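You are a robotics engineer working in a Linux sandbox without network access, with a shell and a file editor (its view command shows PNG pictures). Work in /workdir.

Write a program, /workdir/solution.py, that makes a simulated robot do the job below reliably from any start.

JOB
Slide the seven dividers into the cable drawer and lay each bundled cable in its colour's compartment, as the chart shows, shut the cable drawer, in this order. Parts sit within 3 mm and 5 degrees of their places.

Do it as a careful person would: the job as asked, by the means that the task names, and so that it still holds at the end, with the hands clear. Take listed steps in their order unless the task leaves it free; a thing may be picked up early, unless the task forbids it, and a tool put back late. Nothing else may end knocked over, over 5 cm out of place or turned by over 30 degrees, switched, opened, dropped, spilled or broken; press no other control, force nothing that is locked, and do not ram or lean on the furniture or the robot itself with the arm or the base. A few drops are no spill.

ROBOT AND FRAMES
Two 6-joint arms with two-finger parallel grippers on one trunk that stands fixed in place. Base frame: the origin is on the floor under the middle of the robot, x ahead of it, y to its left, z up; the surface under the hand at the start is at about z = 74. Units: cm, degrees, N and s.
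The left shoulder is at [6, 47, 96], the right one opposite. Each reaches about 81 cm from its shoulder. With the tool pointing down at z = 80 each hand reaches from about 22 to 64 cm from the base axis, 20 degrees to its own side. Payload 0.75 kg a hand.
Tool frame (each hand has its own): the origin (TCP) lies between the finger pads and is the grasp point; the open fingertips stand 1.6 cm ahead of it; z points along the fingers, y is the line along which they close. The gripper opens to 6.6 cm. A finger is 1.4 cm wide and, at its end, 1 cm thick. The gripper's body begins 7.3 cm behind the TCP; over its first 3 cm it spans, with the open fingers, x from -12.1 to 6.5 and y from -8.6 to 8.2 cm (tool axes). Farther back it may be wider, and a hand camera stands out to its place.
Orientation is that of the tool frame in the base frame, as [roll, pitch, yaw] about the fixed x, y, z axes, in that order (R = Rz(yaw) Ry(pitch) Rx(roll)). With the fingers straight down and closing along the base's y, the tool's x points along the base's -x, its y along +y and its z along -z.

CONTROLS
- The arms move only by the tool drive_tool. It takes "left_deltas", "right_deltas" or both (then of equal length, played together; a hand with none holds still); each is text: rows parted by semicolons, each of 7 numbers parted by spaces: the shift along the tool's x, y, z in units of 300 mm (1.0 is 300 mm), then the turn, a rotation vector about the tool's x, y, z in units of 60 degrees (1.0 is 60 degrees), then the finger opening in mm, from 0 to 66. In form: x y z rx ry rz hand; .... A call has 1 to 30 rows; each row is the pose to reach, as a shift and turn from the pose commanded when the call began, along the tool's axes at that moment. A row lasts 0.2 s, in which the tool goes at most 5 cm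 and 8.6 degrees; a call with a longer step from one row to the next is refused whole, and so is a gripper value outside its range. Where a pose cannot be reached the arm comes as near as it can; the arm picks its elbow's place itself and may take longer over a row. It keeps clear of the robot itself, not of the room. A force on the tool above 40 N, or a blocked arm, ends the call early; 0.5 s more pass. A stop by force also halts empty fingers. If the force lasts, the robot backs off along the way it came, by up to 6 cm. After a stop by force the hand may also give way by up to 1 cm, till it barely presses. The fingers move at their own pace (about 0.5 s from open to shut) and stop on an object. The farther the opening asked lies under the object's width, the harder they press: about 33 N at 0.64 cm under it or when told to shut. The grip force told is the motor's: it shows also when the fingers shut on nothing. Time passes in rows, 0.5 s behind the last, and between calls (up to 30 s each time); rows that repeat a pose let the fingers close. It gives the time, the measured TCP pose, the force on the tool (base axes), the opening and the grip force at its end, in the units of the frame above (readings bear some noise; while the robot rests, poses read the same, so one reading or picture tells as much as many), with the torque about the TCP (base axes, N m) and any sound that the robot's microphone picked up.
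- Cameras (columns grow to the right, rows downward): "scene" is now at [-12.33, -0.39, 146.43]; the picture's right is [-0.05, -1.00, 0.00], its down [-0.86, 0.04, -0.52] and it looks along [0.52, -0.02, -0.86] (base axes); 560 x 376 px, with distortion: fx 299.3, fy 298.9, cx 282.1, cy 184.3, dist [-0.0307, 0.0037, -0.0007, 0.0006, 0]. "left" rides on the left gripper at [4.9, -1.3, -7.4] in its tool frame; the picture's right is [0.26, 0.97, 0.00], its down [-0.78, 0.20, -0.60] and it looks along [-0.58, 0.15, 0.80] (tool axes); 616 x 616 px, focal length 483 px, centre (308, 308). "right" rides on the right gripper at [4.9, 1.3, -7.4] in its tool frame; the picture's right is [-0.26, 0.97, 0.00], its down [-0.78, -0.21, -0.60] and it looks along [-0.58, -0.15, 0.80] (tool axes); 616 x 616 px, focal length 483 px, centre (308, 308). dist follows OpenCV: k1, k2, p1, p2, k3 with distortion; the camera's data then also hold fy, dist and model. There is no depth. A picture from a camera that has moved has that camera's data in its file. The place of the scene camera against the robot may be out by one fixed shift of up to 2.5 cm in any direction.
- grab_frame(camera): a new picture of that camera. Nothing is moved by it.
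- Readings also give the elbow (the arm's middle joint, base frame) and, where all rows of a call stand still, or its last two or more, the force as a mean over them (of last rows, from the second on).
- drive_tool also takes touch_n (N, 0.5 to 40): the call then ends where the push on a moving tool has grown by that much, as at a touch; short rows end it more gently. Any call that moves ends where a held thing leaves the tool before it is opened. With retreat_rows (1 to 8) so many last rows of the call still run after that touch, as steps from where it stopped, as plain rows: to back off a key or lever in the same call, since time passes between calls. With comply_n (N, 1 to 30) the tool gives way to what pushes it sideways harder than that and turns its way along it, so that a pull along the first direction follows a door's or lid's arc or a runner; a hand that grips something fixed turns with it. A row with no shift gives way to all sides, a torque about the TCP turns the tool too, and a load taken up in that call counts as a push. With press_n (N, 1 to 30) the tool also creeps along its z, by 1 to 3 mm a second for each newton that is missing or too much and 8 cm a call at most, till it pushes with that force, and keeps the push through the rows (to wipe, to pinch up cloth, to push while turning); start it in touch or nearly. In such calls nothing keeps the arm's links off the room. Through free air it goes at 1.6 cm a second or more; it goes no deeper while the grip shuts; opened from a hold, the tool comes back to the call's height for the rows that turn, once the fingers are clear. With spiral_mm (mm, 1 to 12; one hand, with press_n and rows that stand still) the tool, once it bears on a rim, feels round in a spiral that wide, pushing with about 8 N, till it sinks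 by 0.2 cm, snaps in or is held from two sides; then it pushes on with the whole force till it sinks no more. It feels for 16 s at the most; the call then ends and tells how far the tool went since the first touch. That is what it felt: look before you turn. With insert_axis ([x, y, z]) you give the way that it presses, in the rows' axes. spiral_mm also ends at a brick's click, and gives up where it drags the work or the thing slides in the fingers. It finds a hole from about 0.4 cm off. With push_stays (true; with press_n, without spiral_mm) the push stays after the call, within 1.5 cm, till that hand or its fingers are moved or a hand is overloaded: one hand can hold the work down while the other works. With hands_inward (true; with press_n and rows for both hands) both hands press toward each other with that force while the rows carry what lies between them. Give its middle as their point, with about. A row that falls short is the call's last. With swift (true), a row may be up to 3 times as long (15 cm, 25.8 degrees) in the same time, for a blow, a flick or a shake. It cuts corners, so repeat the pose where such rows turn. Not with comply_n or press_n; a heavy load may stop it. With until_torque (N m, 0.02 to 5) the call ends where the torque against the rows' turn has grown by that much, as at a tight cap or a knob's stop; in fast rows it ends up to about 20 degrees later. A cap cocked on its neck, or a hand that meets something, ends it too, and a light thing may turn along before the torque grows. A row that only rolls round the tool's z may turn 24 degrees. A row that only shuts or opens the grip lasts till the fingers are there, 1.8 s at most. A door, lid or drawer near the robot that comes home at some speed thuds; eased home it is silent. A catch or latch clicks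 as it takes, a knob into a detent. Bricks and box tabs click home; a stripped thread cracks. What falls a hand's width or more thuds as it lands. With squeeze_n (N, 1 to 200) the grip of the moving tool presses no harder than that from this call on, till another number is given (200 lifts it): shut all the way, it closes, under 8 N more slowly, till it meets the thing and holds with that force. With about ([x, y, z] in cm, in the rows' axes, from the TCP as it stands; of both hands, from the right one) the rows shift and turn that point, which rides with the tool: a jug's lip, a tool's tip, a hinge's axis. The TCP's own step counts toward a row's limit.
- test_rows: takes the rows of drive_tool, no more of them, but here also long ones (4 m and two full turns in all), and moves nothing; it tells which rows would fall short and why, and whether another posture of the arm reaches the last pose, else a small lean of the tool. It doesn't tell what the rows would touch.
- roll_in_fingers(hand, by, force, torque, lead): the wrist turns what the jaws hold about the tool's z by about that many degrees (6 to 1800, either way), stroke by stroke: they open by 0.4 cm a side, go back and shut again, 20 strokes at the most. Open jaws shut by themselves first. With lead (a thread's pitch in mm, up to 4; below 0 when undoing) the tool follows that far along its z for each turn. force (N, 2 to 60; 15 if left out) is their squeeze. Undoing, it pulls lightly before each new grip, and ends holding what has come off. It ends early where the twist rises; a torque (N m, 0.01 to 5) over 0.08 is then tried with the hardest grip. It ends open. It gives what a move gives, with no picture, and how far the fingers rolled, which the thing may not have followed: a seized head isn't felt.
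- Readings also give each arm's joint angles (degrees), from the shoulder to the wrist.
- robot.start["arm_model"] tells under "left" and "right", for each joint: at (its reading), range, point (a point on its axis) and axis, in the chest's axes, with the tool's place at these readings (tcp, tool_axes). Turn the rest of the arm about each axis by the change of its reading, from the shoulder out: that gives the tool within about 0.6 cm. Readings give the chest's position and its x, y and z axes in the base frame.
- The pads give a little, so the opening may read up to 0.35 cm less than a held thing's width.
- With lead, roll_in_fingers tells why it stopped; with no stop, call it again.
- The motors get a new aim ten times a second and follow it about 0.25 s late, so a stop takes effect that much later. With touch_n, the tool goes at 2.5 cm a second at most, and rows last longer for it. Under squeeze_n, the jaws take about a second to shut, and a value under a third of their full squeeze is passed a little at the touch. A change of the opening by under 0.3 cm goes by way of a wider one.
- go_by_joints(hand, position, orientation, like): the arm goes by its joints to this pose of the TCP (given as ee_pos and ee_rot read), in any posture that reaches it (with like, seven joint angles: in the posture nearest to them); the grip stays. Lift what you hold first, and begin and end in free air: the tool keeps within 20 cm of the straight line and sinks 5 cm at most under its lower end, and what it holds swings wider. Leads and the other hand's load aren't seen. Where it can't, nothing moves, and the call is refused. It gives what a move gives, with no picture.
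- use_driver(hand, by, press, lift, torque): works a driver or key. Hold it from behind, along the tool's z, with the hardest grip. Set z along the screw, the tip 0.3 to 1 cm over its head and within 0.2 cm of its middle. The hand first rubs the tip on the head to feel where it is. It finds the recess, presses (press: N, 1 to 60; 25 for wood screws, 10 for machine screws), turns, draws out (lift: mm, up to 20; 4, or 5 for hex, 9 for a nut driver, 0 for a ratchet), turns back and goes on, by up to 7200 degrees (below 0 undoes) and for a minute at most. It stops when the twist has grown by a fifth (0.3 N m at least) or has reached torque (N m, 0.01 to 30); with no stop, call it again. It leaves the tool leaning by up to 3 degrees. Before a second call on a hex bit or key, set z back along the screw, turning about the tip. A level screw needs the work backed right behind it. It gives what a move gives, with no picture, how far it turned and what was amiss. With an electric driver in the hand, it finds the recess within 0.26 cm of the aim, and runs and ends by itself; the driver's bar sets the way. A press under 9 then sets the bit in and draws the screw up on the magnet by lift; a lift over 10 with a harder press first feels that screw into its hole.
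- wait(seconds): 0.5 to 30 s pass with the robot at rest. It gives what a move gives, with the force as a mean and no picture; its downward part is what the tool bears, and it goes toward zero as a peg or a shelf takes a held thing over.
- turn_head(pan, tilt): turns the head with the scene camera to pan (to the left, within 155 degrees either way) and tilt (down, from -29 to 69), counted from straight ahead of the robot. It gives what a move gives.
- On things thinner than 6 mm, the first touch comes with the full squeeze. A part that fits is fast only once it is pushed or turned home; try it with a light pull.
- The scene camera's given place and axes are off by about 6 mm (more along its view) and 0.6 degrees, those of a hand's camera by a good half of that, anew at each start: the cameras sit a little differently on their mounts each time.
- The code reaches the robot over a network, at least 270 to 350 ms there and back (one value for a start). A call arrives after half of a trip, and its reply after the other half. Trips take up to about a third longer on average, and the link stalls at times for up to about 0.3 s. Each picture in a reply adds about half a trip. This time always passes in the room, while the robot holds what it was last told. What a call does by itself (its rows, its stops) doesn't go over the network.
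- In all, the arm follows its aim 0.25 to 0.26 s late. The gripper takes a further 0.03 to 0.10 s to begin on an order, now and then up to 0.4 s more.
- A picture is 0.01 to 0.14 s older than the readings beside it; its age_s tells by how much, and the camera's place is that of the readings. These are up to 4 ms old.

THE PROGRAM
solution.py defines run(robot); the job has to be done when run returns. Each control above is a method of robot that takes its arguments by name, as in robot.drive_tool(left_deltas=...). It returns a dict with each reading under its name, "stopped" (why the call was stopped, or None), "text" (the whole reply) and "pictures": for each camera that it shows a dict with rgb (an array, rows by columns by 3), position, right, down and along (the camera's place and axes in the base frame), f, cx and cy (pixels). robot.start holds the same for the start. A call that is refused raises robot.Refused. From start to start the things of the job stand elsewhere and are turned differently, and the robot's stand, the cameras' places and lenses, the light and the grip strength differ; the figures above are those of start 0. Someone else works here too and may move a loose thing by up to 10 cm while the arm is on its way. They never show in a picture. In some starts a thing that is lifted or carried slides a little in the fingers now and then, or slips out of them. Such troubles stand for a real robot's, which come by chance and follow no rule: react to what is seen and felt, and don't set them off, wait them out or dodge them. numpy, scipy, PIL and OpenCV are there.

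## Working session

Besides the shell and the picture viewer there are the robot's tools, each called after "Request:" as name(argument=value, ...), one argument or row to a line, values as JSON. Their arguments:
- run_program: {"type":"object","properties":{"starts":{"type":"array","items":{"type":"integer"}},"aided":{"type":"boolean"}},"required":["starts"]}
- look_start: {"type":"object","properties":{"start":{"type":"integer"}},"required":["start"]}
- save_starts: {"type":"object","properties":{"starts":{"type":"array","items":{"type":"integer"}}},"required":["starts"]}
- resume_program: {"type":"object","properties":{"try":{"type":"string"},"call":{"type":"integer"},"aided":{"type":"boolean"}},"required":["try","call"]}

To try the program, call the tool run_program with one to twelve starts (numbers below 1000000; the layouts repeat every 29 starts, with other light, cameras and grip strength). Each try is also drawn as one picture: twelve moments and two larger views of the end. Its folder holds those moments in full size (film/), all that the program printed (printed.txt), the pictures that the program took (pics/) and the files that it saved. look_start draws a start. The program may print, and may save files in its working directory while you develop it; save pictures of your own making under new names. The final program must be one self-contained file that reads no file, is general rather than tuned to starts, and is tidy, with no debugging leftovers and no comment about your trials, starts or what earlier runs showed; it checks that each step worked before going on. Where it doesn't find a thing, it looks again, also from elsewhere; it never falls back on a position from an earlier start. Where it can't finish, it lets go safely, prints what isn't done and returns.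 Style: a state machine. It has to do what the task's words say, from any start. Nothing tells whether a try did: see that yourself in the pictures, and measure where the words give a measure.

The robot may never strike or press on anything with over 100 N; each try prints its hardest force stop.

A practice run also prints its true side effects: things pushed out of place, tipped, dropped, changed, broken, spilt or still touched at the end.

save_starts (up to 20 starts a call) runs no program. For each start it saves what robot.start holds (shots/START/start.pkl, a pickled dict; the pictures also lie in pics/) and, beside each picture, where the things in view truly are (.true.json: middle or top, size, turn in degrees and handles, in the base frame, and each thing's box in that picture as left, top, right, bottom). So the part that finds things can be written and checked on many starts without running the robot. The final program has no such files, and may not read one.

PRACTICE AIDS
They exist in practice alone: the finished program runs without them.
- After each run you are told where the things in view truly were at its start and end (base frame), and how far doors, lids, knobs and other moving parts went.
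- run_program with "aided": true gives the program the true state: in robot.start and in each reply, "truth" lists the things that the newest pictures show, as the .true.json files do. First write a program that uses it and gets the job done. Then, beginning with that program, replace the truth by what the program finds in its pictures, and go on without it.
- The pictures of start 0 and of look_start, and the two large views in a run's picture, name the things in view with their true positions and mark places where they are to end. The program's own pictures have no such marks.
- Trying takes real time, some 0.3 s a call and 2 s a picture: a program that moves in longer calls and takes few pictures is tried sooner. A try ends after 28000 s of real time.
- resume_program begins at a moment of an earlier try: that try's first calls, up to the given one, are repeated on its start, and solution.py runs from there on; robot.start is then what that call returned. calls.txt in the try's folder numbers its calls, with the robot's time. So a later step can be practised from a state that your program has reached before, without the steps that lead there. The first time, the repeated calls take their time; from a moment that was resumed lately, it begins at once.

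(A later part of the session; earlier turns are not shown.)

View /workdir/dev/r.png

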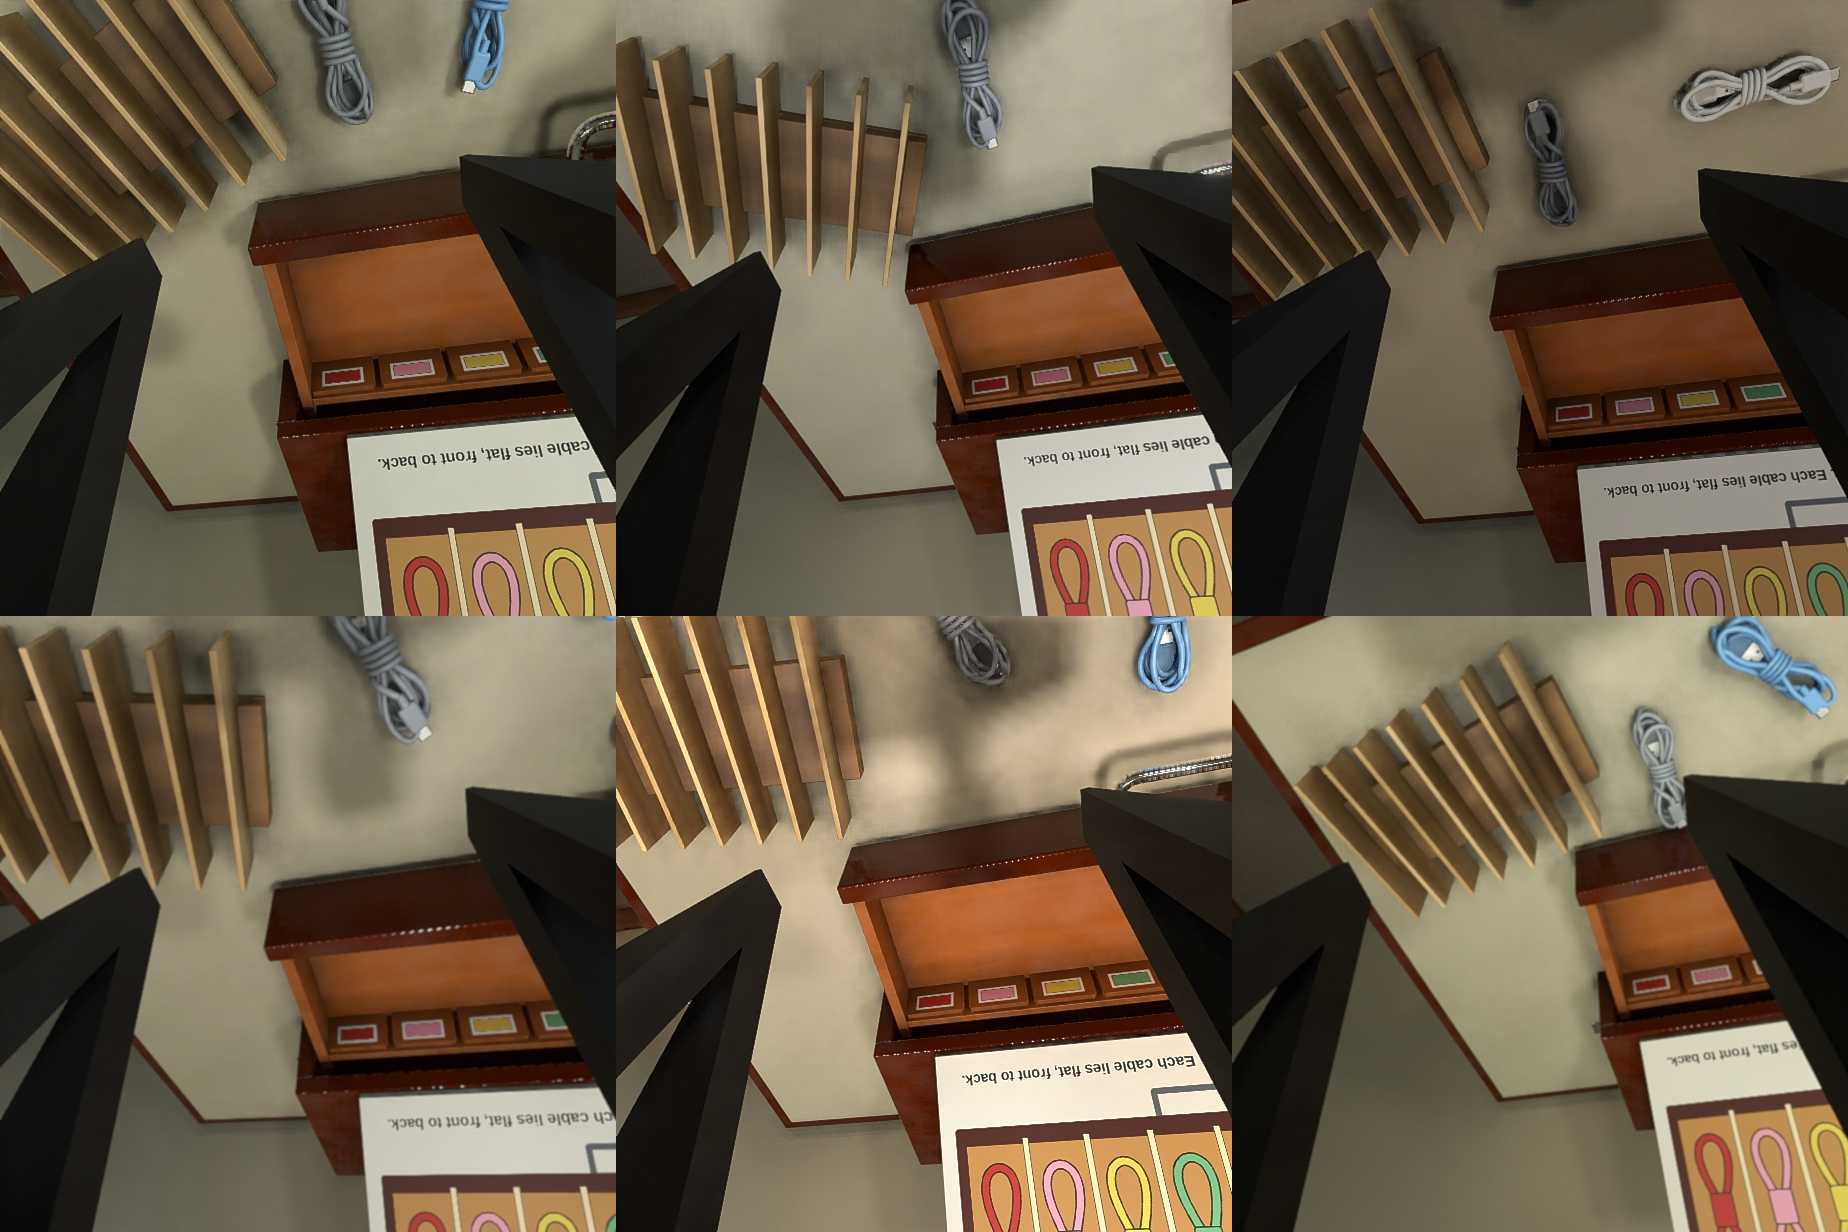

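```bash
cd /workdir; cat > dev/lib0.py <<'E'
import numpy as np, pickle, time
from scipy.spatial.transform import Rotation as Rot
def rpy(a): return Rot.from_euler('xyz',a,degrees=True).as_matrix()
DOWN=rpy([180,0,180])
def Rz(a): return Rot.from_euler('z',a,degrees=True).as_matrix()
def Ry(a): return Rot.from_euler('y',a,degrees=True).as_matrix()
def Rx(a): return Rot.from_euler('x',a,degrees=True).as_matrix()
LOG=[]
class Bot:
    def __init__(s,robot):
        s.r=robot; s.last=robot.start; s.gap={'left':66,'right':66}
        s.cmd={h:s.read(h) for h in('left','right')}
    def read(s,h): return np.array(s.last[h+'_ee_pos']),rpy(s.last[h+'_ee_rot'])
    def move(s,h,p,R,gap=None,step=3.0,hold=1,**kw):
        p0,R0=s.cmd[h]; p=np.array(p,float)
        if gap is not None: s.gap[h]=gap
        d=R0.T@(p-p0); rv=Rot.from_matrix(R0.T@R).as_rotvec(degrees=True)
        n=int(max(1,np.ceil(np.linalg.norm(d)/step),np.ceil(np.linalg.norm(rv)/7)))
        n=min(n,30-hold)
        rows=[np.r_[d*min(1,k/n)/30,rv*min(1,k/n)/60,s.gap[h]] for k in range(1,n+1+hold)]
        t=';'.join(' '.join('%.5f'%v for v in r) for r in rows)
        s.last=s.r.drive_tool(**{h+'_deltas':t},**kw)
        s.cmd[h]=(p,R)
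        q,Q=s.read(h)
        print('move',h,np.round(p,2),'err',np.round(q-p,2),np.round(Rot.from_matrix(Q@R.T).as_rotvec(degrees=True),1),'F',s.last[h+'_force'],s.last['stopped'],list(s.last.get('pictures',{})),'t',s.last['time'])
        return s.last
    def pic(s,c,tag=''):
        r=s.r.grab_frame(camera=c)
        LOG.append(dict(tag=tag,cam=c,pic=r['pictures'][c],last={k:v for k,v in s.last.items() if k!='pictures'},truth=r.get('truth')))
        return r
def dump(): pickle.dump(LOG,open('log.pkl','wb'))
E
cat dev/lib0.py > solution.py; cat >> solution.py <<'E'
def run(robot):
    b=Bot(robot)
    r=b.move('left',[30,40,100],DOWN)
    print(r['text']); print(r.keys())
    r=b.pic('scene'); print(r['text']); print(r.keys())
    b.move('right',[48,-12,95],DOWN); b.pic('right')
    b.move('right',[50,-12,86],DOWN); b.pic('right')
    b.move('right',[53,-12,86],Ry(25)@DOWN); b.pic('right')
    b.move('right',[50,-12,88],Ry(40)@DOWN); b.pic('right')
    b.move('right',[47,-12,88],Ry(55)@DOWN); b.pic('right')
    b.move('right',[45,-12,95],DOWN)
    b.move('right',[45,-16,88],Rz(-60)@DOWN); b.pic('right')
    b.move('right',[45,-16,88],Rz(-90)@DOWN); b.pic('right')
    b.move('right',[36,-38,92],Rz(22)@DOWN); b.pic('right')
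    b.move('right',[32,-40,88],Rz(22)@DOWN); b.pic('right')
    b.move('right',[32,-40,88],Rz(22)@DOWN,gap=16); b.pic('right')
    b.move('right',[32,-40,88],Rz(22)@DOWN,gap=0); b.pic('right')
    b.move('right',[30,-40,100],DOWN); b.pic('scene')
    dump()
E
```

```text
(no output)
```

Request:
run_program(
  starts=[0],
  aided=true,
)

```text
start 0: the program ran to its end; ended at 38 s after 27 calls; force stops 1, the hardest at 40 N; side effects: none; picture: runs/004_start0/film.png
truly, at the start (base frame, cm): divider middle [35.3, -31.3, 76.6], turned -68.0 degrees; divider middle [36.5, -34.1, 76.6], turned -68.0 degrees; divider middle [37.7, -37.0, 76.6], turned -68.0 degrees; divider middle [38.9, -39.9, 76.6], turned -68.0 degrees; divider middle [40.1, -42.7, 76.6], turned -68.0 degrees; divider middle [41.2, -45.6, 76.6], turned -68.0 degrees; divider middle [42.4, -48.4, 76.6], turned -68.0 degrees; bundled cable middle [43.8, -2.3, 75.1], turned 103.0 degrees; bundled cable middle [37.0, -24.3, 75.1], turned 7.0 degrees; bundled cable middle [33.8, 38.1, 75.1], turned -102.0 degrees; bundled cable middle [36.1, -15.2, 75.1], turned 168.0 degrees; bundled cable middle [36.0, 8.8, 75.1], turned -168.0 degrees; bundled cable middle [42.5, 22.7, 75.1], turned -152.0 degrees; bundled cable middle [29.9, -2.6, 75.1], turned -70.0 degrees; bundled cable middle [45.7, 41.1, 75.1], turned 167.0 degrees; cable drawer middle [53.4, -6.5, 77.1], slid to 17.0 (shut 0.0, open 17.0)
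truly, at the end (base frame, cm): divider middle [36.0, -31.0, 76.6], turned -69.0 degrees; divider middle [37.1, -33.9, 76.6], turned -69.0 degrees; divider middle [38.3, -37.0, 76.6], turned -69.0 degrees; divider middle [39.4, -39.7, 76.6], turned -69.0 degrees; divider middle [40.5, -42.6, 76.6], turned -69.0 degrees; divider middle [41.6, -45.5, 76.6], turned -69.0 degrees; divider middle [42.8, -48.4, 76.6], turned -69.0 degrees; bundled cable middle [43.8, -2.3, 75.1], turned 103.0 degrees; bundled cable middle [37.0, -24.3, 75.1], turned 7.0 degrees; bundled cable middle [33.8, 38.1, 75.1], turned -102.0 degrees; bundled cable middle [36.1, -15.2, 75.1], turned 168.0 degrees; bundled cable middle [36.0, 8.8, 75.1], turned -168.0 degrees; bundled cable middle [42.5, 22.7, 75.1], turned -152.0 degrees; bundled cable middle [29.9, -2.6, 75.1], turned -70.0 degrees; bundled cable middle [45.7, 41.1, 75.1], turned 167.0 degrees; cable drawer middle [53.4, -6.5, 77.1], slid to 16.95 (shut 0.0, open 17.0)
truly, parts that move: cable drawer slides from 0 (shut) to 170 (open) mm: 170 at the start, 166.6 to 170 on the way, 169.5 at the end
ee_pos: [36.22, -25.62, 100.37]
right_ee_rot: [-179.5, -0.6, -179.7]
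right_force: [0.9, 1.8, 0.1]
right_torque: [0.08, 0.13, 0.0]
right_finger_gap: 6.6
right_grip_force: 0.1
right_joint angles: [35.3, 3.5, 0.0, 96.6, 0.0, 80.8, 35.0]
right_elbow: [12.44, -42.55, 125.58]
left joints allow a turn about the tool's z of: [190.0, -160.0]
chest position: [-0.02, 0.01, 95.98]
chest axes: [[1.0, 0.0, 0.0], [0.0, 1.0, 0.0], [0.0, 0.0, 1.0]]
head pan, tilt: [-2.6, 58.9]
dict_keys(['stopped', 'text', 'time', 'left_ee_pos', 'left_ee_rot', 'left_force', 'left_torque', 'left_finger_gap', 'left_grip_force', 'left_joint angles', 'left_elbow', 'right_ee_pos', 'right_ee_rot', 'right_force', 'right_torque', 'right_finger_gap', 'right_grip_force', 'right_joint angles', 'right_elbow', "left joints allow a turn about the tool's z of", 'chest position', 'chest axes', 'head pan, tilt', 'truth', 'pictures'])
taken
dict_keys(['stopped', 'text', 'taken', 'truth', 'pictures'])
move right [ 48. -12.  95.] err [ 0.03 -0.22  0.02] [-0.2  0.2  0.1] F [-17.1, -13.7, -3.9] None [] t 6.5
move right [ 50. -12.  86.] err [0.14 0.14 0.51] [ 0.1 -0.2  0. ] F [0.2, 0.2, 3.4] None [] t 9.0
move right [ 53. -12.  86.] err [-1.64 -0.07  0.28] [  0.  -16.4  -0.4] F [-7.0, -5.1, 2.3] None [] t 10.9
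move right [ 50. -12.  88.] err [ 0.69 -0.12 -1.93] [ -0.3 -29.2   0.1] F [-9.4, -6.4, 1.5] None [] t 13.0
move right [ 47. -12.  88.] err [ 3.01 -0.21 -2.24] [ -0.3 -41.7   0.2] F [-8.2, -5.7, 1.3] None [] t 14.8
move right [ 45. -12.  95.] err [-1.12 -0.3  -6.04] [ -1.1 -41.1   0.1] F [7.7, 10.6, -2.6] None [] t 18.2
move right [ 45. -16.  88.] err [ 3.51 -0.08 -2.93] [  0.1 -41.9   0.1] F [-2.9, 0.0, 5.4] None [] t 21.1
move right [ 45. -16.  88.] err [ 4.37 -1.32 -2.83] [ -4.7 -41.3   8.2] F [-7.0, -11.0, 7.2] None [] t 23.6
move right [ 36. -38.  92.] err [ 5.53 -0.93 -8.38] [ -2.3 -40.7   6.9] F [8.2, 4.2, -5.5] None [] t 28.5
move right [ 32. -40.  88.] err [10.1  -0.42 -6.22] [ -1.5 -43.3   3.8] F [-1.5, -1.2, -0.8] stopped in row 3 (right hand): the force on the tool passed its limit at 40 N (the readings are from after the stop); the commanded pose is now the measured one [] t 30.6
move right [ 32. -40.  88.] err [10.14 -0.39 -6.19] [ -1.6 -43.4   4.6] F [0.9, 0.7, 2.4] None [] t 32.8
move right [ 32. -40.  88.] err [10.16 -0.34 -6.16] [ -1.3 -43.4   4.7] F [-0.7, 1.8, 1.5] None [] t 34.9
move right [ 30. -40. 100.] err [  2.67  -0.54 -10.88] [ -1.3 -43.3   4.5] F [7.2, 2.0, -1.2] None [] t 37.5
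```

```bash
cd /workdir; ls runs/004_start0 runs/004_start0/pics; cat runs/004_start0/printed.txt | head -30; cat runs/004_start0/calls.txt | cut -c1-250
```

```text
runs/004_start0:
calls.txt
film
film.png
log.pkl
pics
printed.txt
solution.py

runs/004_start0/pics:
000_left.json
000_left.png
000_right.json
000_right.png
000_scene.json
000_scene.png
002_scene.json
002_scene.png
004_right.json
004_right.png
007_right.json
007_right.png
009_right.json
009_right.png
011_right.json
011_right.png
014_right.json
014_right.png
018_right.json
018_right.png
020_right.json
020_right.png
023_right.json
023_right.png
025_right.json
025_right.png
027_right.json
027_right.png
030_right.json
030_right.png
032_scene.json
032_scene.png
move left [ 30.  40. 100.] err [ 0.17 -0.12  0.02] [-0.7 -0.2 -0. ] F [7.4, -2.8, 1.5] None [] t 3.4
time: 3.4
left_ee_pos: [30.17, 39.88, 100.02]
left_ee_rot: [-179.3, 0.2, 180.0]
left_force: [7.4, -2.8, 1.5]
left_torque: [0.05, -0.25, -0.01]
left_finger_gap: 6.6
left_grip_force: 0.0
left_joint angles: [16.0, -19.3, 0.0, 121.4, 0.6, 77.5, 15.8]
left_elbow: [2.01, 48.47, 126.3]
right_ee_pos: [36.22, -25.62, 100.37]
right_ee_rot: [-179.5, -0.6, -179.7]
right_force: [0.9, 1.8, 0.1]
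right_torque: [0.08, 0.13, 0.0]
right_finger_gap: 6.6
right_grip_force: 0.1
right_joint angles: [35.3, 3.5, 0.0, 96.6, 0.0, 80.8, 35.0]
right_elbow: [12.44, -42.55, 125.58]
left joints allow a turn about the tool's z of: [190.0, -160.0]
chest position: [-0.02, 0.01, 95.98]
chest axes: [[1.0, 0.0, 0.0], [0.0, 1.0, 0.0], [0.0, 0.0, 1.0]]
head pan, tilt: [-2.6, 58.9]
dict_keys(['stopped', 'text', 'time', 'left_ee_pos', 'left_ee_rot', 'left_force', 'left_torque', 'left_finger_gap', 'left_grip_force', 'left_joint angles', 'left_elbow', 'right_ee_pos', 'right_ee_rot', 'right_force', 'right_torque', 'right_finger_gap', 'right_grip_force', 'right_joint angles', 'right_elbow', "left joints allow a turn about the tool's z of", 'chest position', 'chest axes', 'head pan, tilt', 'truth', 'pictures'])
taken
dict_keys(['stopped', 'text', 'taken', 'truth', 'pictures'])
move right [ 48. -12.  95.] err [ 0.03 -0.22  0.02] [-0.2  0.2  0.1] F [-17.1, -13.7, -3.9] None [] t 6.5
move right [ 50. -12.  86.] err [0.14 0.14 0.51] [ 0.1 -0.2  0. ] F [0.2, 0.2, 3.4] None [] t 9.0
move right [ 53. -12.  86.] err [-1.64 -0.07  0.28] [  0.  -16.4  -0.4] F [-7.0, -5.1, 2.3] None [] t 10.9
move right [ 50. -12.  88.] err [ 0.69 -0.12 -1.93] [ -0.3 -29.2   0.1] F [-9.4, -6.4, 1.5] None [] t 13.0
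move right [ 47. -12.  88.] err [ 3.01 -0.21 -2.24] [ -0.3 -41.7   0.2] F [-8.2, -5.7, 1.3] None [] t 14.8
1 3.4 s drive_tool
2 3.8 s grab_frame
3 6.5 s drive_tool
4 6.8 s grab_frame
5 9.0 s drive_tool
6 9.4 s grab_frame
7 10.9 s drive_tool
8 11.3 s grab_frame
9 13.0 s drive_tool
10 13.4 s grab_frame
11 14.8 s drive_tool
12 15.2 s grab_frame
13 18.2 s drive_tool
14 21.1 s drive_tool
15 21.4 s grab_frame
16 23.6 s drive_tool
17 24.0 s grab_frame
18 28.5 s drive_tool
19 28.9 s grab_frame
20 30.6 s drive_tool
21 30.9 s grab_frame
22 32.8 s drive_tool
23 33.2 s grab_frame
24 34.9 s drive_tool
25 35.2 s grab_frame
26 37.5 s drive_tool
27 37.9 s grab_frame
```

View /workdir/runs/004_start0/film.png

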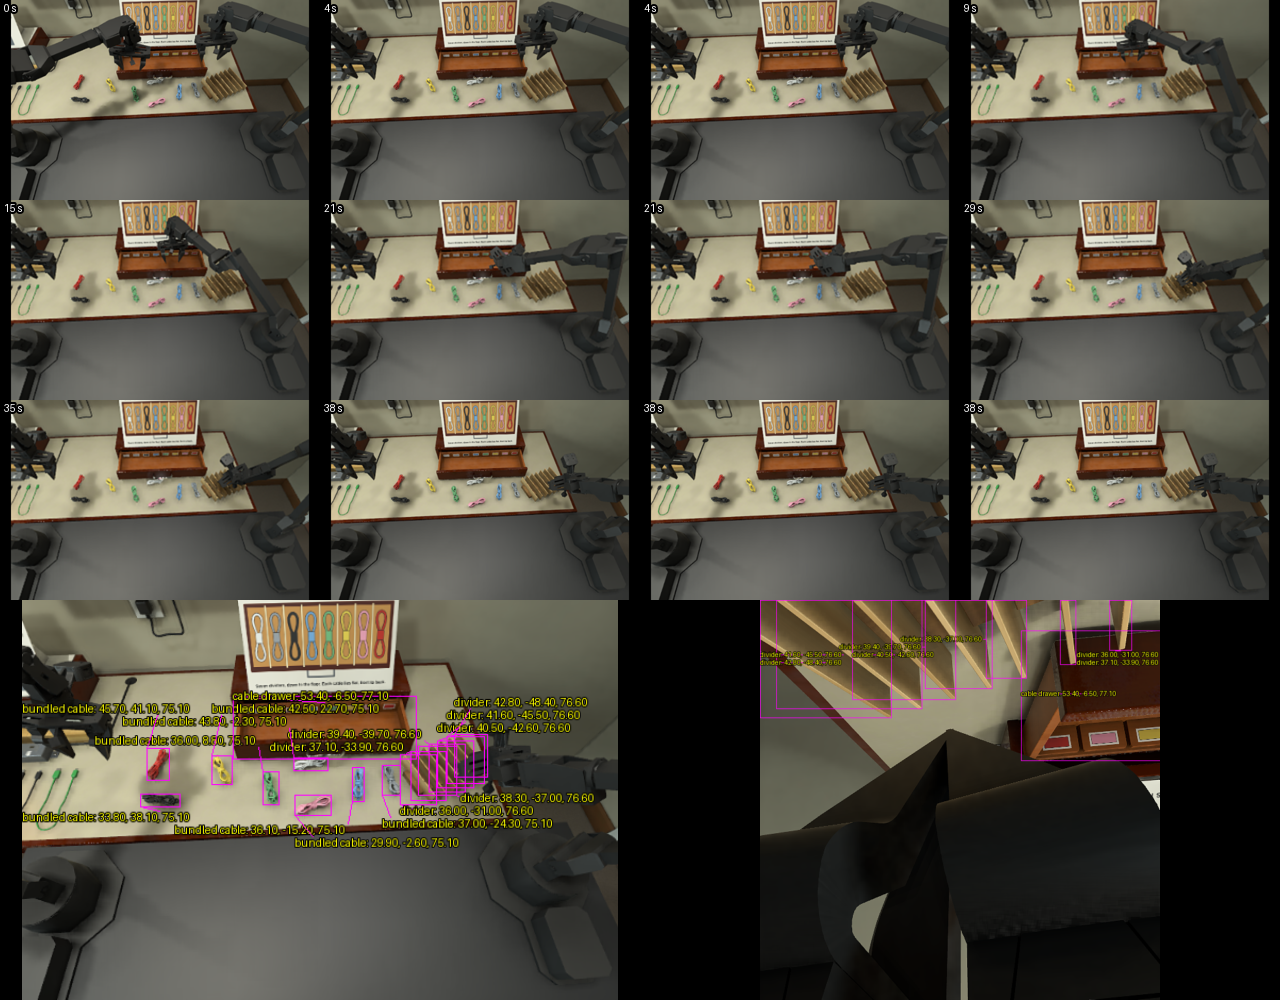

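```bash
cd /workdir; cat > dev/mont.py <<'E'
import sys, cv2, numpy as np
out=sys.argv[1]; cols=int(sys.argv[2]); sc=float(sys.argv[3]); fs=sys.argv[4:]
ims=[]
for f in fs:
    i=cv2.imread(f); i=cv2.resize(i,None,fx=sc,fy=sc,interpolation=cv2.INTER_AREA if sc<1 else cv2.INTER_CUBIC)
    cv2.putText(i,f.split('/')[-1][:-4],(3,14),0,0.45,(0,255,255),1); ims.append(i)
H=max(i.shape[0] for i in ims); W=max(i.shape[1] for i in ims)
ims=[cv2.copyMakeBorder(i,0,H-i.shape[0],0,W-i.shape[1],0) for i in ims]
while len(ims)%cols: ims.append(ims[0]*0)
cv2.imwrite(out,np.vstack([np.hstack(ims[i:i+cols]) for i in range(0,len(ims),cols)]))
E
P=runs/004_start0/pics; python3 dev/mont.py dev/v.png 3 1 $P/004_right.png $P/007_right.png $P/011_right.png $P/014_right.png $P/018_right.png $P/020_right.png
```

```text
(no output)
```

View /workdir/dev/v.png

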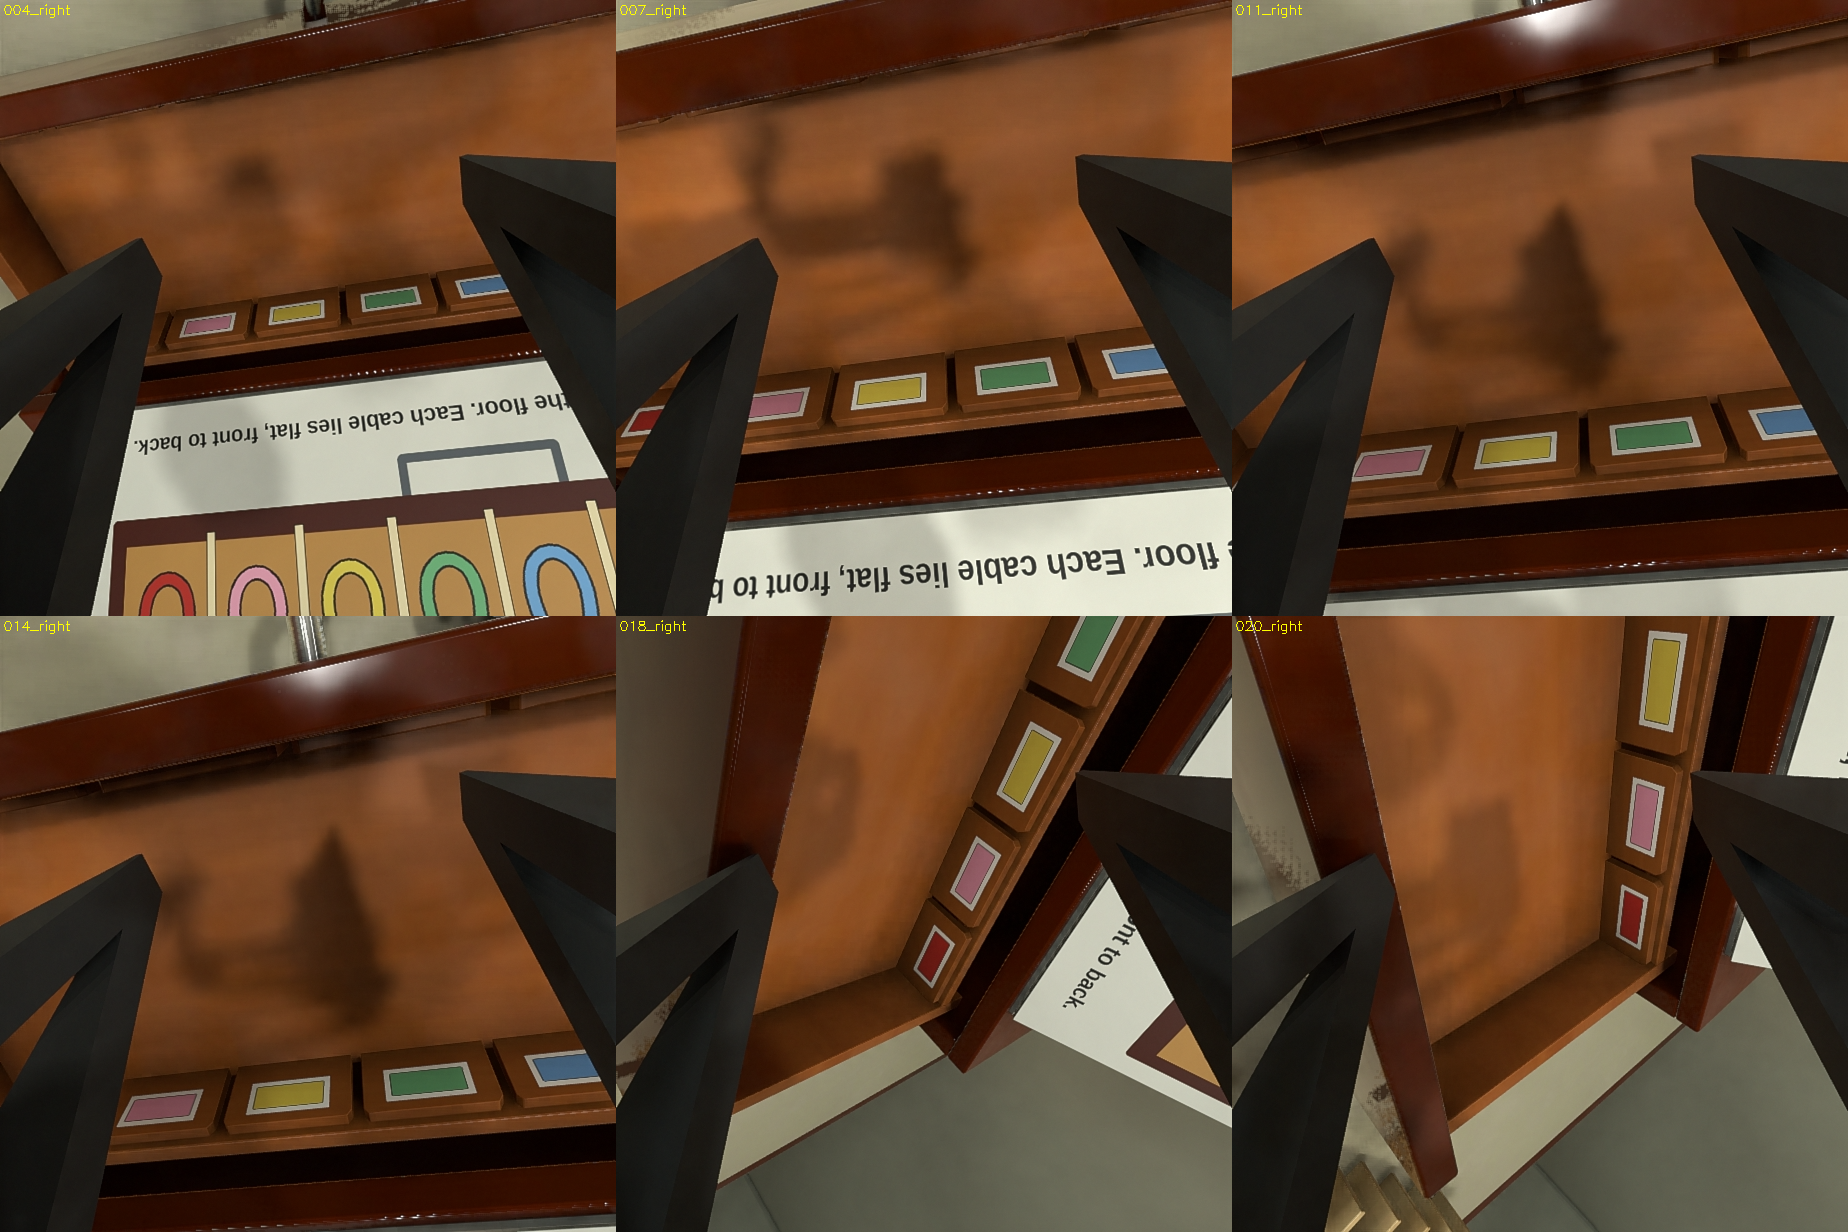

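```bash
cd /workdir; cat > dev/crop.py <<'E'
import sys, cv2, numpy as np
f=sys.argv[1]; x0,y0,x1,y1=map(int,sys.argv[2:6]); sc=float(sys.argv[6]); g=float(sys.argv[7]) if len(sys.argv)>7 else 1
i=cv2.imread(f)[y0:y1,x0:x1]
i=(255*(i/255.)**g).astype(np.uint8)
cv2.imwrite('dev/c.png',cv2.resize(i,None,fx=sc,fy=sc,interpolation=cv2.INTER_CUBIC))
E
python3 dev/crop.py runs/004_start0/pics/014_right.png 100 390 600 600 3 0.7
cat > dev/k.py <<'E'
import pickle, numpy as np
for s in [0,1,2,3]:
    st=pickle.load(open(f'shots/{s}/start.pkl','rb'))
    for h in ['left','right']:
        m=st['arm_model'][h]; P=np.array(m['point']); t=np.array(m['tcp'])
        print(h,m['at'],[round(np.linalg.norm(P[i+1]-P[i]),2) for i in range(6)],np.linalg.norm(t-P[5]).round(2),np.linalg.norm(P[5]-P[3]).round(2), np.degrees(np.arctan2(np.linalg.norm((P[3]-P[1])[:2]),(P[3]-P[1])[2])).round(2), np.degrees(np.arctan2(np.linalg.norm((P[5]-P[3])[:2]),(P[5]-P[3])[2])).round(2), np.degrees(np.arctan2(*(P[5]-P[1])[1::-1])).round(2))
E
python3 dev/k.py
```

```text
left [54.66, 29.05, 0.0, 64.88, 0.01, 87.12, 54.35] [np.float64(4.8), np.float64(0.0), np.float64(30.58), np.float64(20.0), np.float64(9.99), np.float64(10.48)] 19.98 29.99 40.29 93.92 -54.66
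right [35.25, 3.49, 0.0, 96.57, 0.08, 80.8, 34.95] [np.float64(4.8), np.float64(0.0), np.float64(30.58), np.float64(20.01), np.float64(10.0), np.float64(10.47)] 19.97 30.01 14.71 100.06 35.24
left [56.45, 37.29, 0.0, 50.76, -0.03, 92.99, 56.08] [np.float64(4.8), np.float64(0.0), np.float64(30.59), np.float64(19.99), np.float64(10.0), np.float64(10.47)] 19.97 30.0 48.52 88.05 -56.44
right [27.43, -16.9, 0.0, 112.71, 0.16, 84.91, 27.27] [np.float64(4.8), np.float64(0.0), np.float64(30.59), np.float64(20.0), np.float64(10.0), np.float64(10.47)] 19.97 30.0 5.66 95.82 27.43
left [56.71, 38.65, 0.0, 48.43, 0.04, 94.03, 56.42] [np.float64(4.8), np.float64(0.0), np.float64(30.59), np.float64(20.0), np.float64(9.99), np.float64(10.47)] 19.97 29.99 49.88 87.08 -56.71
right [26.53, 1.04, 0.0, 99.47, -0.04, 80.26, 26.32] [np.float64(4.81), np.float64(0.0), np.float64(30.59), np.float64(20.01), np.float64(10.0), np.float64(10.48)] 19.98 30.01 12.26 100.5 26.53
left [21.02, 13.31, 0.0, 84.7, 0.1, 83.0, 20.87] [np.float64(4.8), np.float64(0.0), np.float64(30.58), np.float64(20.0), np.float64(10.01), np.float64(10.47)] 19.97 30.01 24.53 98.01 -21.02
right [53.77, 25.03, 0.0, 61.58, 0.08, 94.32, 53.23] [np.float64(4.81), np.float64(0.0), np.float64(30.58), np.float64(20.0), np.float64(10.0), np.float64(10.48)] 19.98 30.0 36.26 86.6 53.77
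```

View /workdir/dev/c.png

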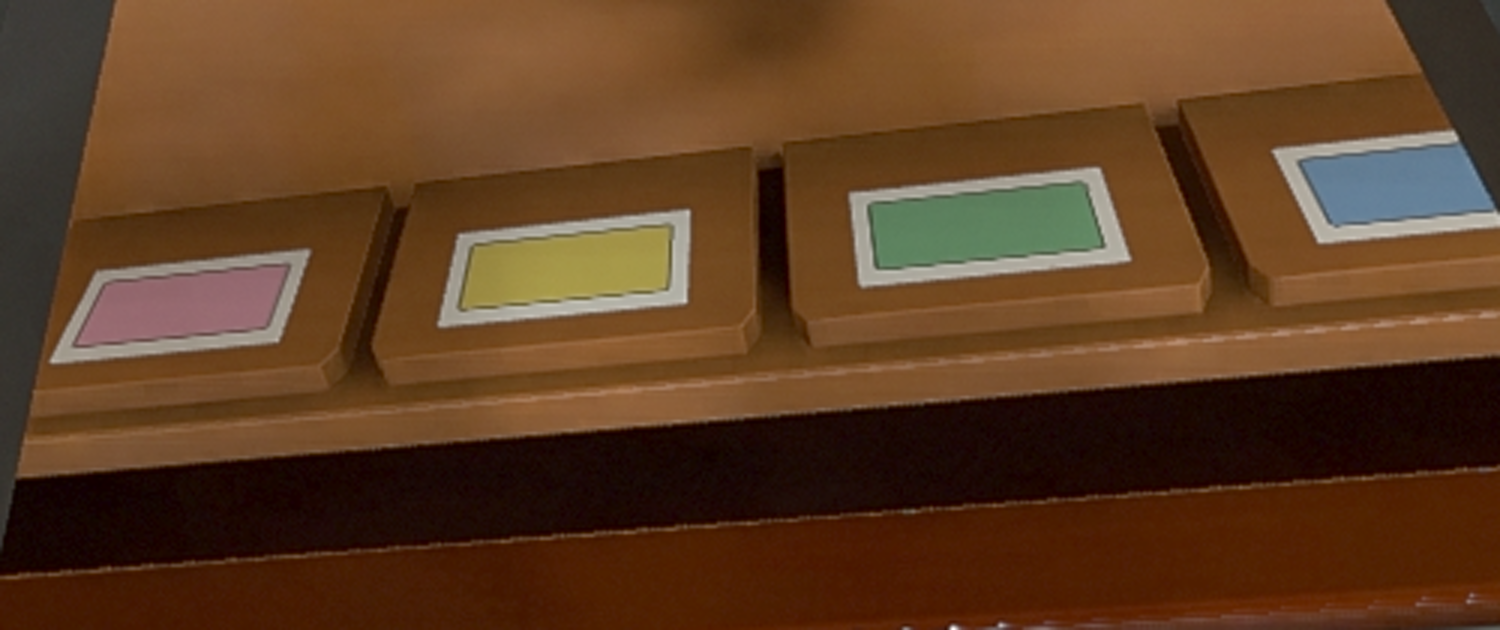

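```bash
cd /workdir; cat > dev/lib0.py <<'E'
import numpy as np, pickle, time
from scipy.spatial.transform import Rotation as Rot
def rpy(a): return Rot.from_euler('xyz',a,degrees=True).as_matrix()
DOWN=rpy([180,0,180])
def Rz(a): return Rot.from_euler('z',a,degrees=True).as_matrix()
def Ry(a): return Rot.from_euler('y',a,degrees=True).as_matrix()
def Rx(a): return Rot.from_euler('x',a,degrees=True).as_matrix()
def ori(yaw=0,lean=0,roll=0): return Rz(yaw)@Rx(roll)@Ry(-lean)@DOWN
L1,L2,L3=30.59,30.0,19.97
SH={'left':np.array([6,47,96.]),'right':np.array([6,-47,96.])}
def ik(h,p,R):
    w=np.array(p)-L3*R[:,2]-SH[h]; d=np.linalg.norm(w)
    if d>L1+L2: return None,d
    th=np.degrees(np.arctan2(w[1],w[0])); a=np.degrees(np.arctan2(np.hypot(w[0],w[1]),w[2]))
    u=a-np.degrees(np.arccos((L1**2+d*d-L2**2)/(2*L1*d))); f=a+np.degrees(np.arccos((L2**2+d*d-L1**2)/(2*L2*d)))
    e=Rot.from_matrix((Rz(th)@Ry(f)).T@R).as_euler('ZYZ',degrees=True)
    return np.array([th,u-11.23,f-u+11.23,*e]),d
def fk(h,q):
    u=q[1]+11.23; f=q[1]+q[2]
    R=Rz(q[0])@Ry(f)@Rz(q[3])@Ry(q[4])@Rz(q[5])
    return SH[h]+Rz(q[0])@(L1*Ry(u)[:,2]+L2*Ry(f)[:,2])+L3*R[:,2],R
LOG=[]
class Bot:
    def __init__(s,robot):
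        s.r=robot; s.last=robot.start; s.gap={'left':66,'right':66}
        s.cmd={h:s.read(h) for h in('left','right')}
    def read(s,h): return np.array(s.last[h+'_ee_pos']),rpy(s.last[h+'_ee_rot'])
    def move(s,h,p,R,gap=None,step=3.0,hold=1,quiet=False,**kw):
        p0,R0=s.cmd[h]; p=np.array(p,float)
        j,dist=ik(h,p,R)
        if dist>59.5: print('SKIP',h,p,round(dist,1)); return None
        if gap is not None: s.gap[h]=gap
        d=R0.T@(p-p0); rv=Rot.from_matrix(R0.T@R).as_rotvec(degrees=True)
        n=int(max(1,np.ceil(np.linalg.norm(d)/step),np.ceil(np.linalg.norm(rv)/7)))
        n=min(n,30-hold)
        rows=[np.r_[d*min(1,k/n)/30,rv*min(1,k/n)/60,s.gap[h]] for k in range(1,n+1+hold)]
        t=';'.join(' '.join('%.5f'%v for v in r) for r in rows)
        s.last=s.r.drive_tool(**{h+'_deltas':t},**kw)
        s.cmd[h]=(p,R)
        q,Q=s.read(h)
        if 'commanded pose is now' in s.last['text']: s.cmd[h]=(q,Q)
        j2,_=ik(h,q,Q)
        if not quiet: print('mv',h[0],np.round(p,2),'d%.0f'%dist,'err',np.round(q-p,2),np.round(Rot.from_matrix(Q@R.T).as_rotvec(degrees=True),1),'dq',None if j2 is None else np.round(j2-j,2),'F',s.last[h+'_force'],s.last['stopped'] or '')
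        return s.last
    def pic(s,c,tag=''):
        r=s.r.grab_frame(camera=c)
        LOG.append(dict(tag=tag,cam=c,pic=r['pictures'][c],last={k:v for k,v in s.last.items() if k!='pictures'},truth=r.get('truth')))
        return r
def dump(): pickle.dump(LOG,open('log.pkl','wb'))
E
cat dev/lib0.py > solution.py; cat >> solution.py <<'E'
def run(robot):
    b=Bot(robot)
    b.move('left',[30,40,100],DOWN)
    def shot(h,p,R,tag='d'):
        if b.move(h,p,R): b.pic(h,tag)
    shot('right',[38,-12,100],ori())
    shot('right',[42,-15,90],ori())
    shot('right',[50,-22,88],ori(0,-10))
    shot('right',[50,-18,85],ori(0,0))
    shot('right',[50,-10,85],ori(0,20))
    shot('right',[50,-2,87],ori(0,35))
    shot('right',[44,-8,88],ori(40,10))
    shot('right',[50,-20,88],ori(90,0))
    shot('right',[46,-26,88],ori(70,20))
    shot('right',[44,-26,92],ori(140,-10))
    b.move('right',[40,-26,95],ori(60,0))
    shot('right',[38,-28,84],ori(50,20))
    b.move('right',[36,-38,95],ori(22,0))
    shot('right',[32,-40,90],ori(22,0),'r')
    shot('right',[36,-32,85],ori(22,0),'r')
    b.move('right',[36,-32,85],ori(22,0),gap=16); b.pic('right','r')
    shot('right',[36,-32,85],ori(22,30),'r')
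    b.move('right',[30,-30,100],ori(),gap=66)
    shot('left',[38,2,100],ori())
    shot('left',[44,8,88],ori())
    shot('left',[50,10,85],ori(0,10))
    shot('left',[50,0,87],ori(0,35))
    shot('left',[48,12,88],ori(-80,10))
    shot('left',[38,14,85],ori(-45,20))
    b.move('left',[35,10,100],ori())
    shot('right',[35,-12,103],ori(90,54),'g')
    b.move('left',[35,10,100],ori(90),gap=20); b.pic('right','g')
    b.move('left',[35,10,100],ori(-90),gap=20); b.pic('right','g')
    b.move('left',[30,40,100],DOWN)
    b.move('right',[40,-20,100],ori(0,20))
    p=np.array([50,-12,86.]); R=ori(0,20)
    b.move('right',p,R)
    for d in [(0,.1,0)]*6+[(0,-.1,0)]*8+[(.1,0,0)]*5+[(0,0,-.2)]*5:
        p=p+d; b.move('right',p,R)
    print(robot.test_rows(right_deltas='0 0 0 0 0 0 66; 0 .5 0 0 0 0 66')['text'])
    dump()
E
```

```text
(no output)
```

Request:
run_program(
  starts=[0],
  aided=true,
)

```text
start 0: the program ran to its end; ended at 127 s after 79 calls; force stops 0; side effects: none; picture: runs/005_start0/film.png
truly, at the start (base frame, cm): divider middle [35.3, -31.3, 76.6], turned -68.0 degrees; divider middle [36.5, -34.1, 76.6], turned -68.0 degrees; divider middle [37.7, -37.0, 76.6], turned -68.0 degrees; divider middle [38.9, -39.9, 76.6], turned -68.0 degrees; divider middle [40.1, -42.7, 76.6], turned -68.0 degrees; divider middle [41.2, -45.6, 76.6], turned -68.0 degrees; divider middle [42.4, -48.4, 76.6], turned -68.0 degrees; bundled cable middle [43.8, -2.3, 75.1], turned 103.0 degrees; bundled cable middle [37.0, -24.3, 75.1], turned 7.0 degrees; bundled cable middle [33.8, 38.1, 75.1], turned -102.0 degrees; bundled cable middle [36.1, -15.2, 75.1], turned 168.0 degrees; bundled cable middle [36.0, 8.8, 75.1], turned -168.0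 degrees; bundled cable middle [42.5, 22.7, 75.1], turned -152.0 degrees; bundled cable middle [29.9, -2.6, 75.1], turned -70.0 degrees; bundled cable middle [45.7, 41.1, 75.1], turned 167.0 degrees; cable drawer middle [53.4, -6.5, 77.1], slid to 17.0 (shut 0.0, open 17.0)
truly, at the end (base frame, cm): divider middle [35.3, -31.3, 76.6], turned -68.0 degrees; divider middle [36.5, -34.1, 76.6], turned -68.0 degrees; divider middle [37.7, -37.0, 76.6], turned -68.0 degrees; divider middle [38.9, -39.9, 76.6], turned -68.0 degrees; divider middle [40.1, -42.7, 76.6], turned -68.0 degrees; divider middle [41.2, -45.6, 76.6], turned -68.0 degrees; divider middle [42.4, -48.4, 76.6], turned -68.0 degrees; bundled cable middle [43.8, -2.3, 75.1], turned 103.0 degrees; bundled cable middle [37.0, -24.3, 75.1], turned 7.0 degrees; bundled cable middle [33.8, 38.1, 75.1], turned -102.0 degrees; bundled cable middle [36.1, -15.2, 75.1], turned 168.0 degrees; bundled cable middle [36.0, 8.8, 75.1], turned -168.0 degrees; bundled cable middle [42.5, 22.7, 75.1], turned -152.0 degrees; bundled cable middle [29.9, -2.6, 75.1], turned -70.0 degrees; bundled cable middle [45.7, 41.1, 75.1], turned 167.0 degrees; cable drawer middle [53.4, -6.5, 77.1], slid to 17.0 (shut 0.0, open 17.0)
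truly, parts that move: cable drawer slides from 0 (shut) to 170 (open) mm: 170 at the start, 170 to 170 on the way, 170 at the end
0.03] F [-7.5, -6.5, 0.9] 
mv r [ 50.  -11.6  86. ] d52 err [ 0.06 -0.06  0.01] [-0.2 -0.  -0.1] dq [-0.04  0.09 -0.19 -0.12  0.24  0.01] F [-4.0, -2.9, 1.2] 
mv r [ 50.  -11.7  86. ] d52 err [0.06 0.04 0.  ] [-0.2 -0.  -0.1] dq [ 0.04  0.24 -0.43 -0.12  0.36  0.06] F [0.6, 1.0, 1.4] 
mv r [ 50.  -11.8  86. ] d52 err [0.06 0.17 0.  ] [-0.1 -0.1 -0. ] dq [ 0.15  0.33 -0.58 -0.16  0.29  0.17] F [5.1, 4.4, 2.0] 
mv r [ 50.  -11.9  86. ] d52 err [ 0.11  0.12 -0.11] [-0.2  0.1 -0.1] dq [ 0.04  0.54 -0.79 -0.02  0.47 -0.01] F [6.9, 7.4, 1.9] 
mv r [ 50. -12.  86.] d52 err [ 0.08  0.1  -0.25] [-0.2  0.1 -0.1] dq [ 0.05  0.58 -0.57 -0.07  0.23  0.09] F [6.5, 6.7, 1.2] 
mv r [ 50.  -12.1  86. ] d52 err [ 0.09  0.08 -0.38] [-0.4  0.2 -0.1] dq [ 0.06  0.8  -0.73 -0.14  0.39  0.15] F [6.6, 8.4, -0.5] 
mv r [ 50.  -12.2  86. ] d52 err [ 0.01  0.02 -0.57] [-0.5  0.4 -0.1] dq [ 0.04  0.86 -0.5  -0.06  0.28  0.06] F [9.1, 9.2, -1.1] 
mv r [ 50.1 -12.2  86. ] d52 err [-0.1   0.   -0.57] [-0.5  0.4 -0.1] dq [ 0.11  0.68 -0.17 -0.11  0.15  0.19] F [5.4, 4.8, -1.2] 
mv r [ 50.2 -12.2  86. ] d52 err [-0.15 -0.05 -0.56] [-0.6  0.4 -0. ] dq [ 0.13  0.56  0.02 -0.18  0.14  0.17] F [0.9, 0.8, -2.2] 
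mv r [ 50.3 -12.2  86. ] d52 err [-0.18 -0.13 -0.54] [-0.6  0.4 -0. ] dq [ 0.08  0.4   0.29 -0.19  0.03  0.16] F [-6.8, -7.6, -2.1] 
mv r [ 50.4 -12.2  86. ] d52 err [-0.26 -0.11 -0.51] [-0.6  0.4 -0. ] dq [ 0.16  0.28  0.44 -0.22  0.02  0.26] F [-7.0, -5.2, -2.5] 
mv r [ 50.5 -12.2  86. ] d52 err [-0.23 -0.08 -0.34] [-0.4  0.3  0.1] dq [ 0.13  0.1   0.45 -0.12 -0.04  0.13] F [-8.6, -8.4, -0.4] 
mv r [ 50.5 -12.2  85.8] d52 err [-0.21 -0.06 -0.12] [-0.4  0.2  0.1] dq [ 0.16 -0.06  0.31 -0.16  0.19  0.11] F [-6.8, -6.8, 0.6] 
mv r [ 50.5 -12.2  85.6] d52 err [-0.18 -0.03  0.09] [-0.3  0.2  0.1] dq [ 0.13 -0.19  0.11 -0.01  0.41 -0.08] F [-6.3, -5.9, 1.6] 
mv r [ 50.5 -12.2  85.4] d52 err [-0.14  0.01  0.17] [-0.2  0.1  0.1] dq [ 0.13 -0.23  0.04 -0.    0.38 -0.11] F [-7.5, -6.5, 2.8] 
mv r [ 50.5 -12.2  85.2] d52 err [-0.08  0.07  0.26] [-0.1 -0.   0.2] dq [ 0.13 -0.22 -0.14  0.02  0.4  -0.16] F [-3.9, -4.0, 2.0] 
mv r [ 50.5 -12.2  85. ] d52 err [-0.    0.13  0.41] [ 0.2 -0.1  0.3] dq [ 0.05 -0.32 -0.23  0.22  0.27 -0.39] F [-0.1, 0.2, 4.2] 
right hand would fall short: row 2 (row 2: joint 2 at its end (1 is at the shoulder); short by 3.1 cm and 0.0 degrees; no clear posture reaches the last pose from here; it does with the tool turned by [28.0, 0.0, 11.0] degrees about the base axes)
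```

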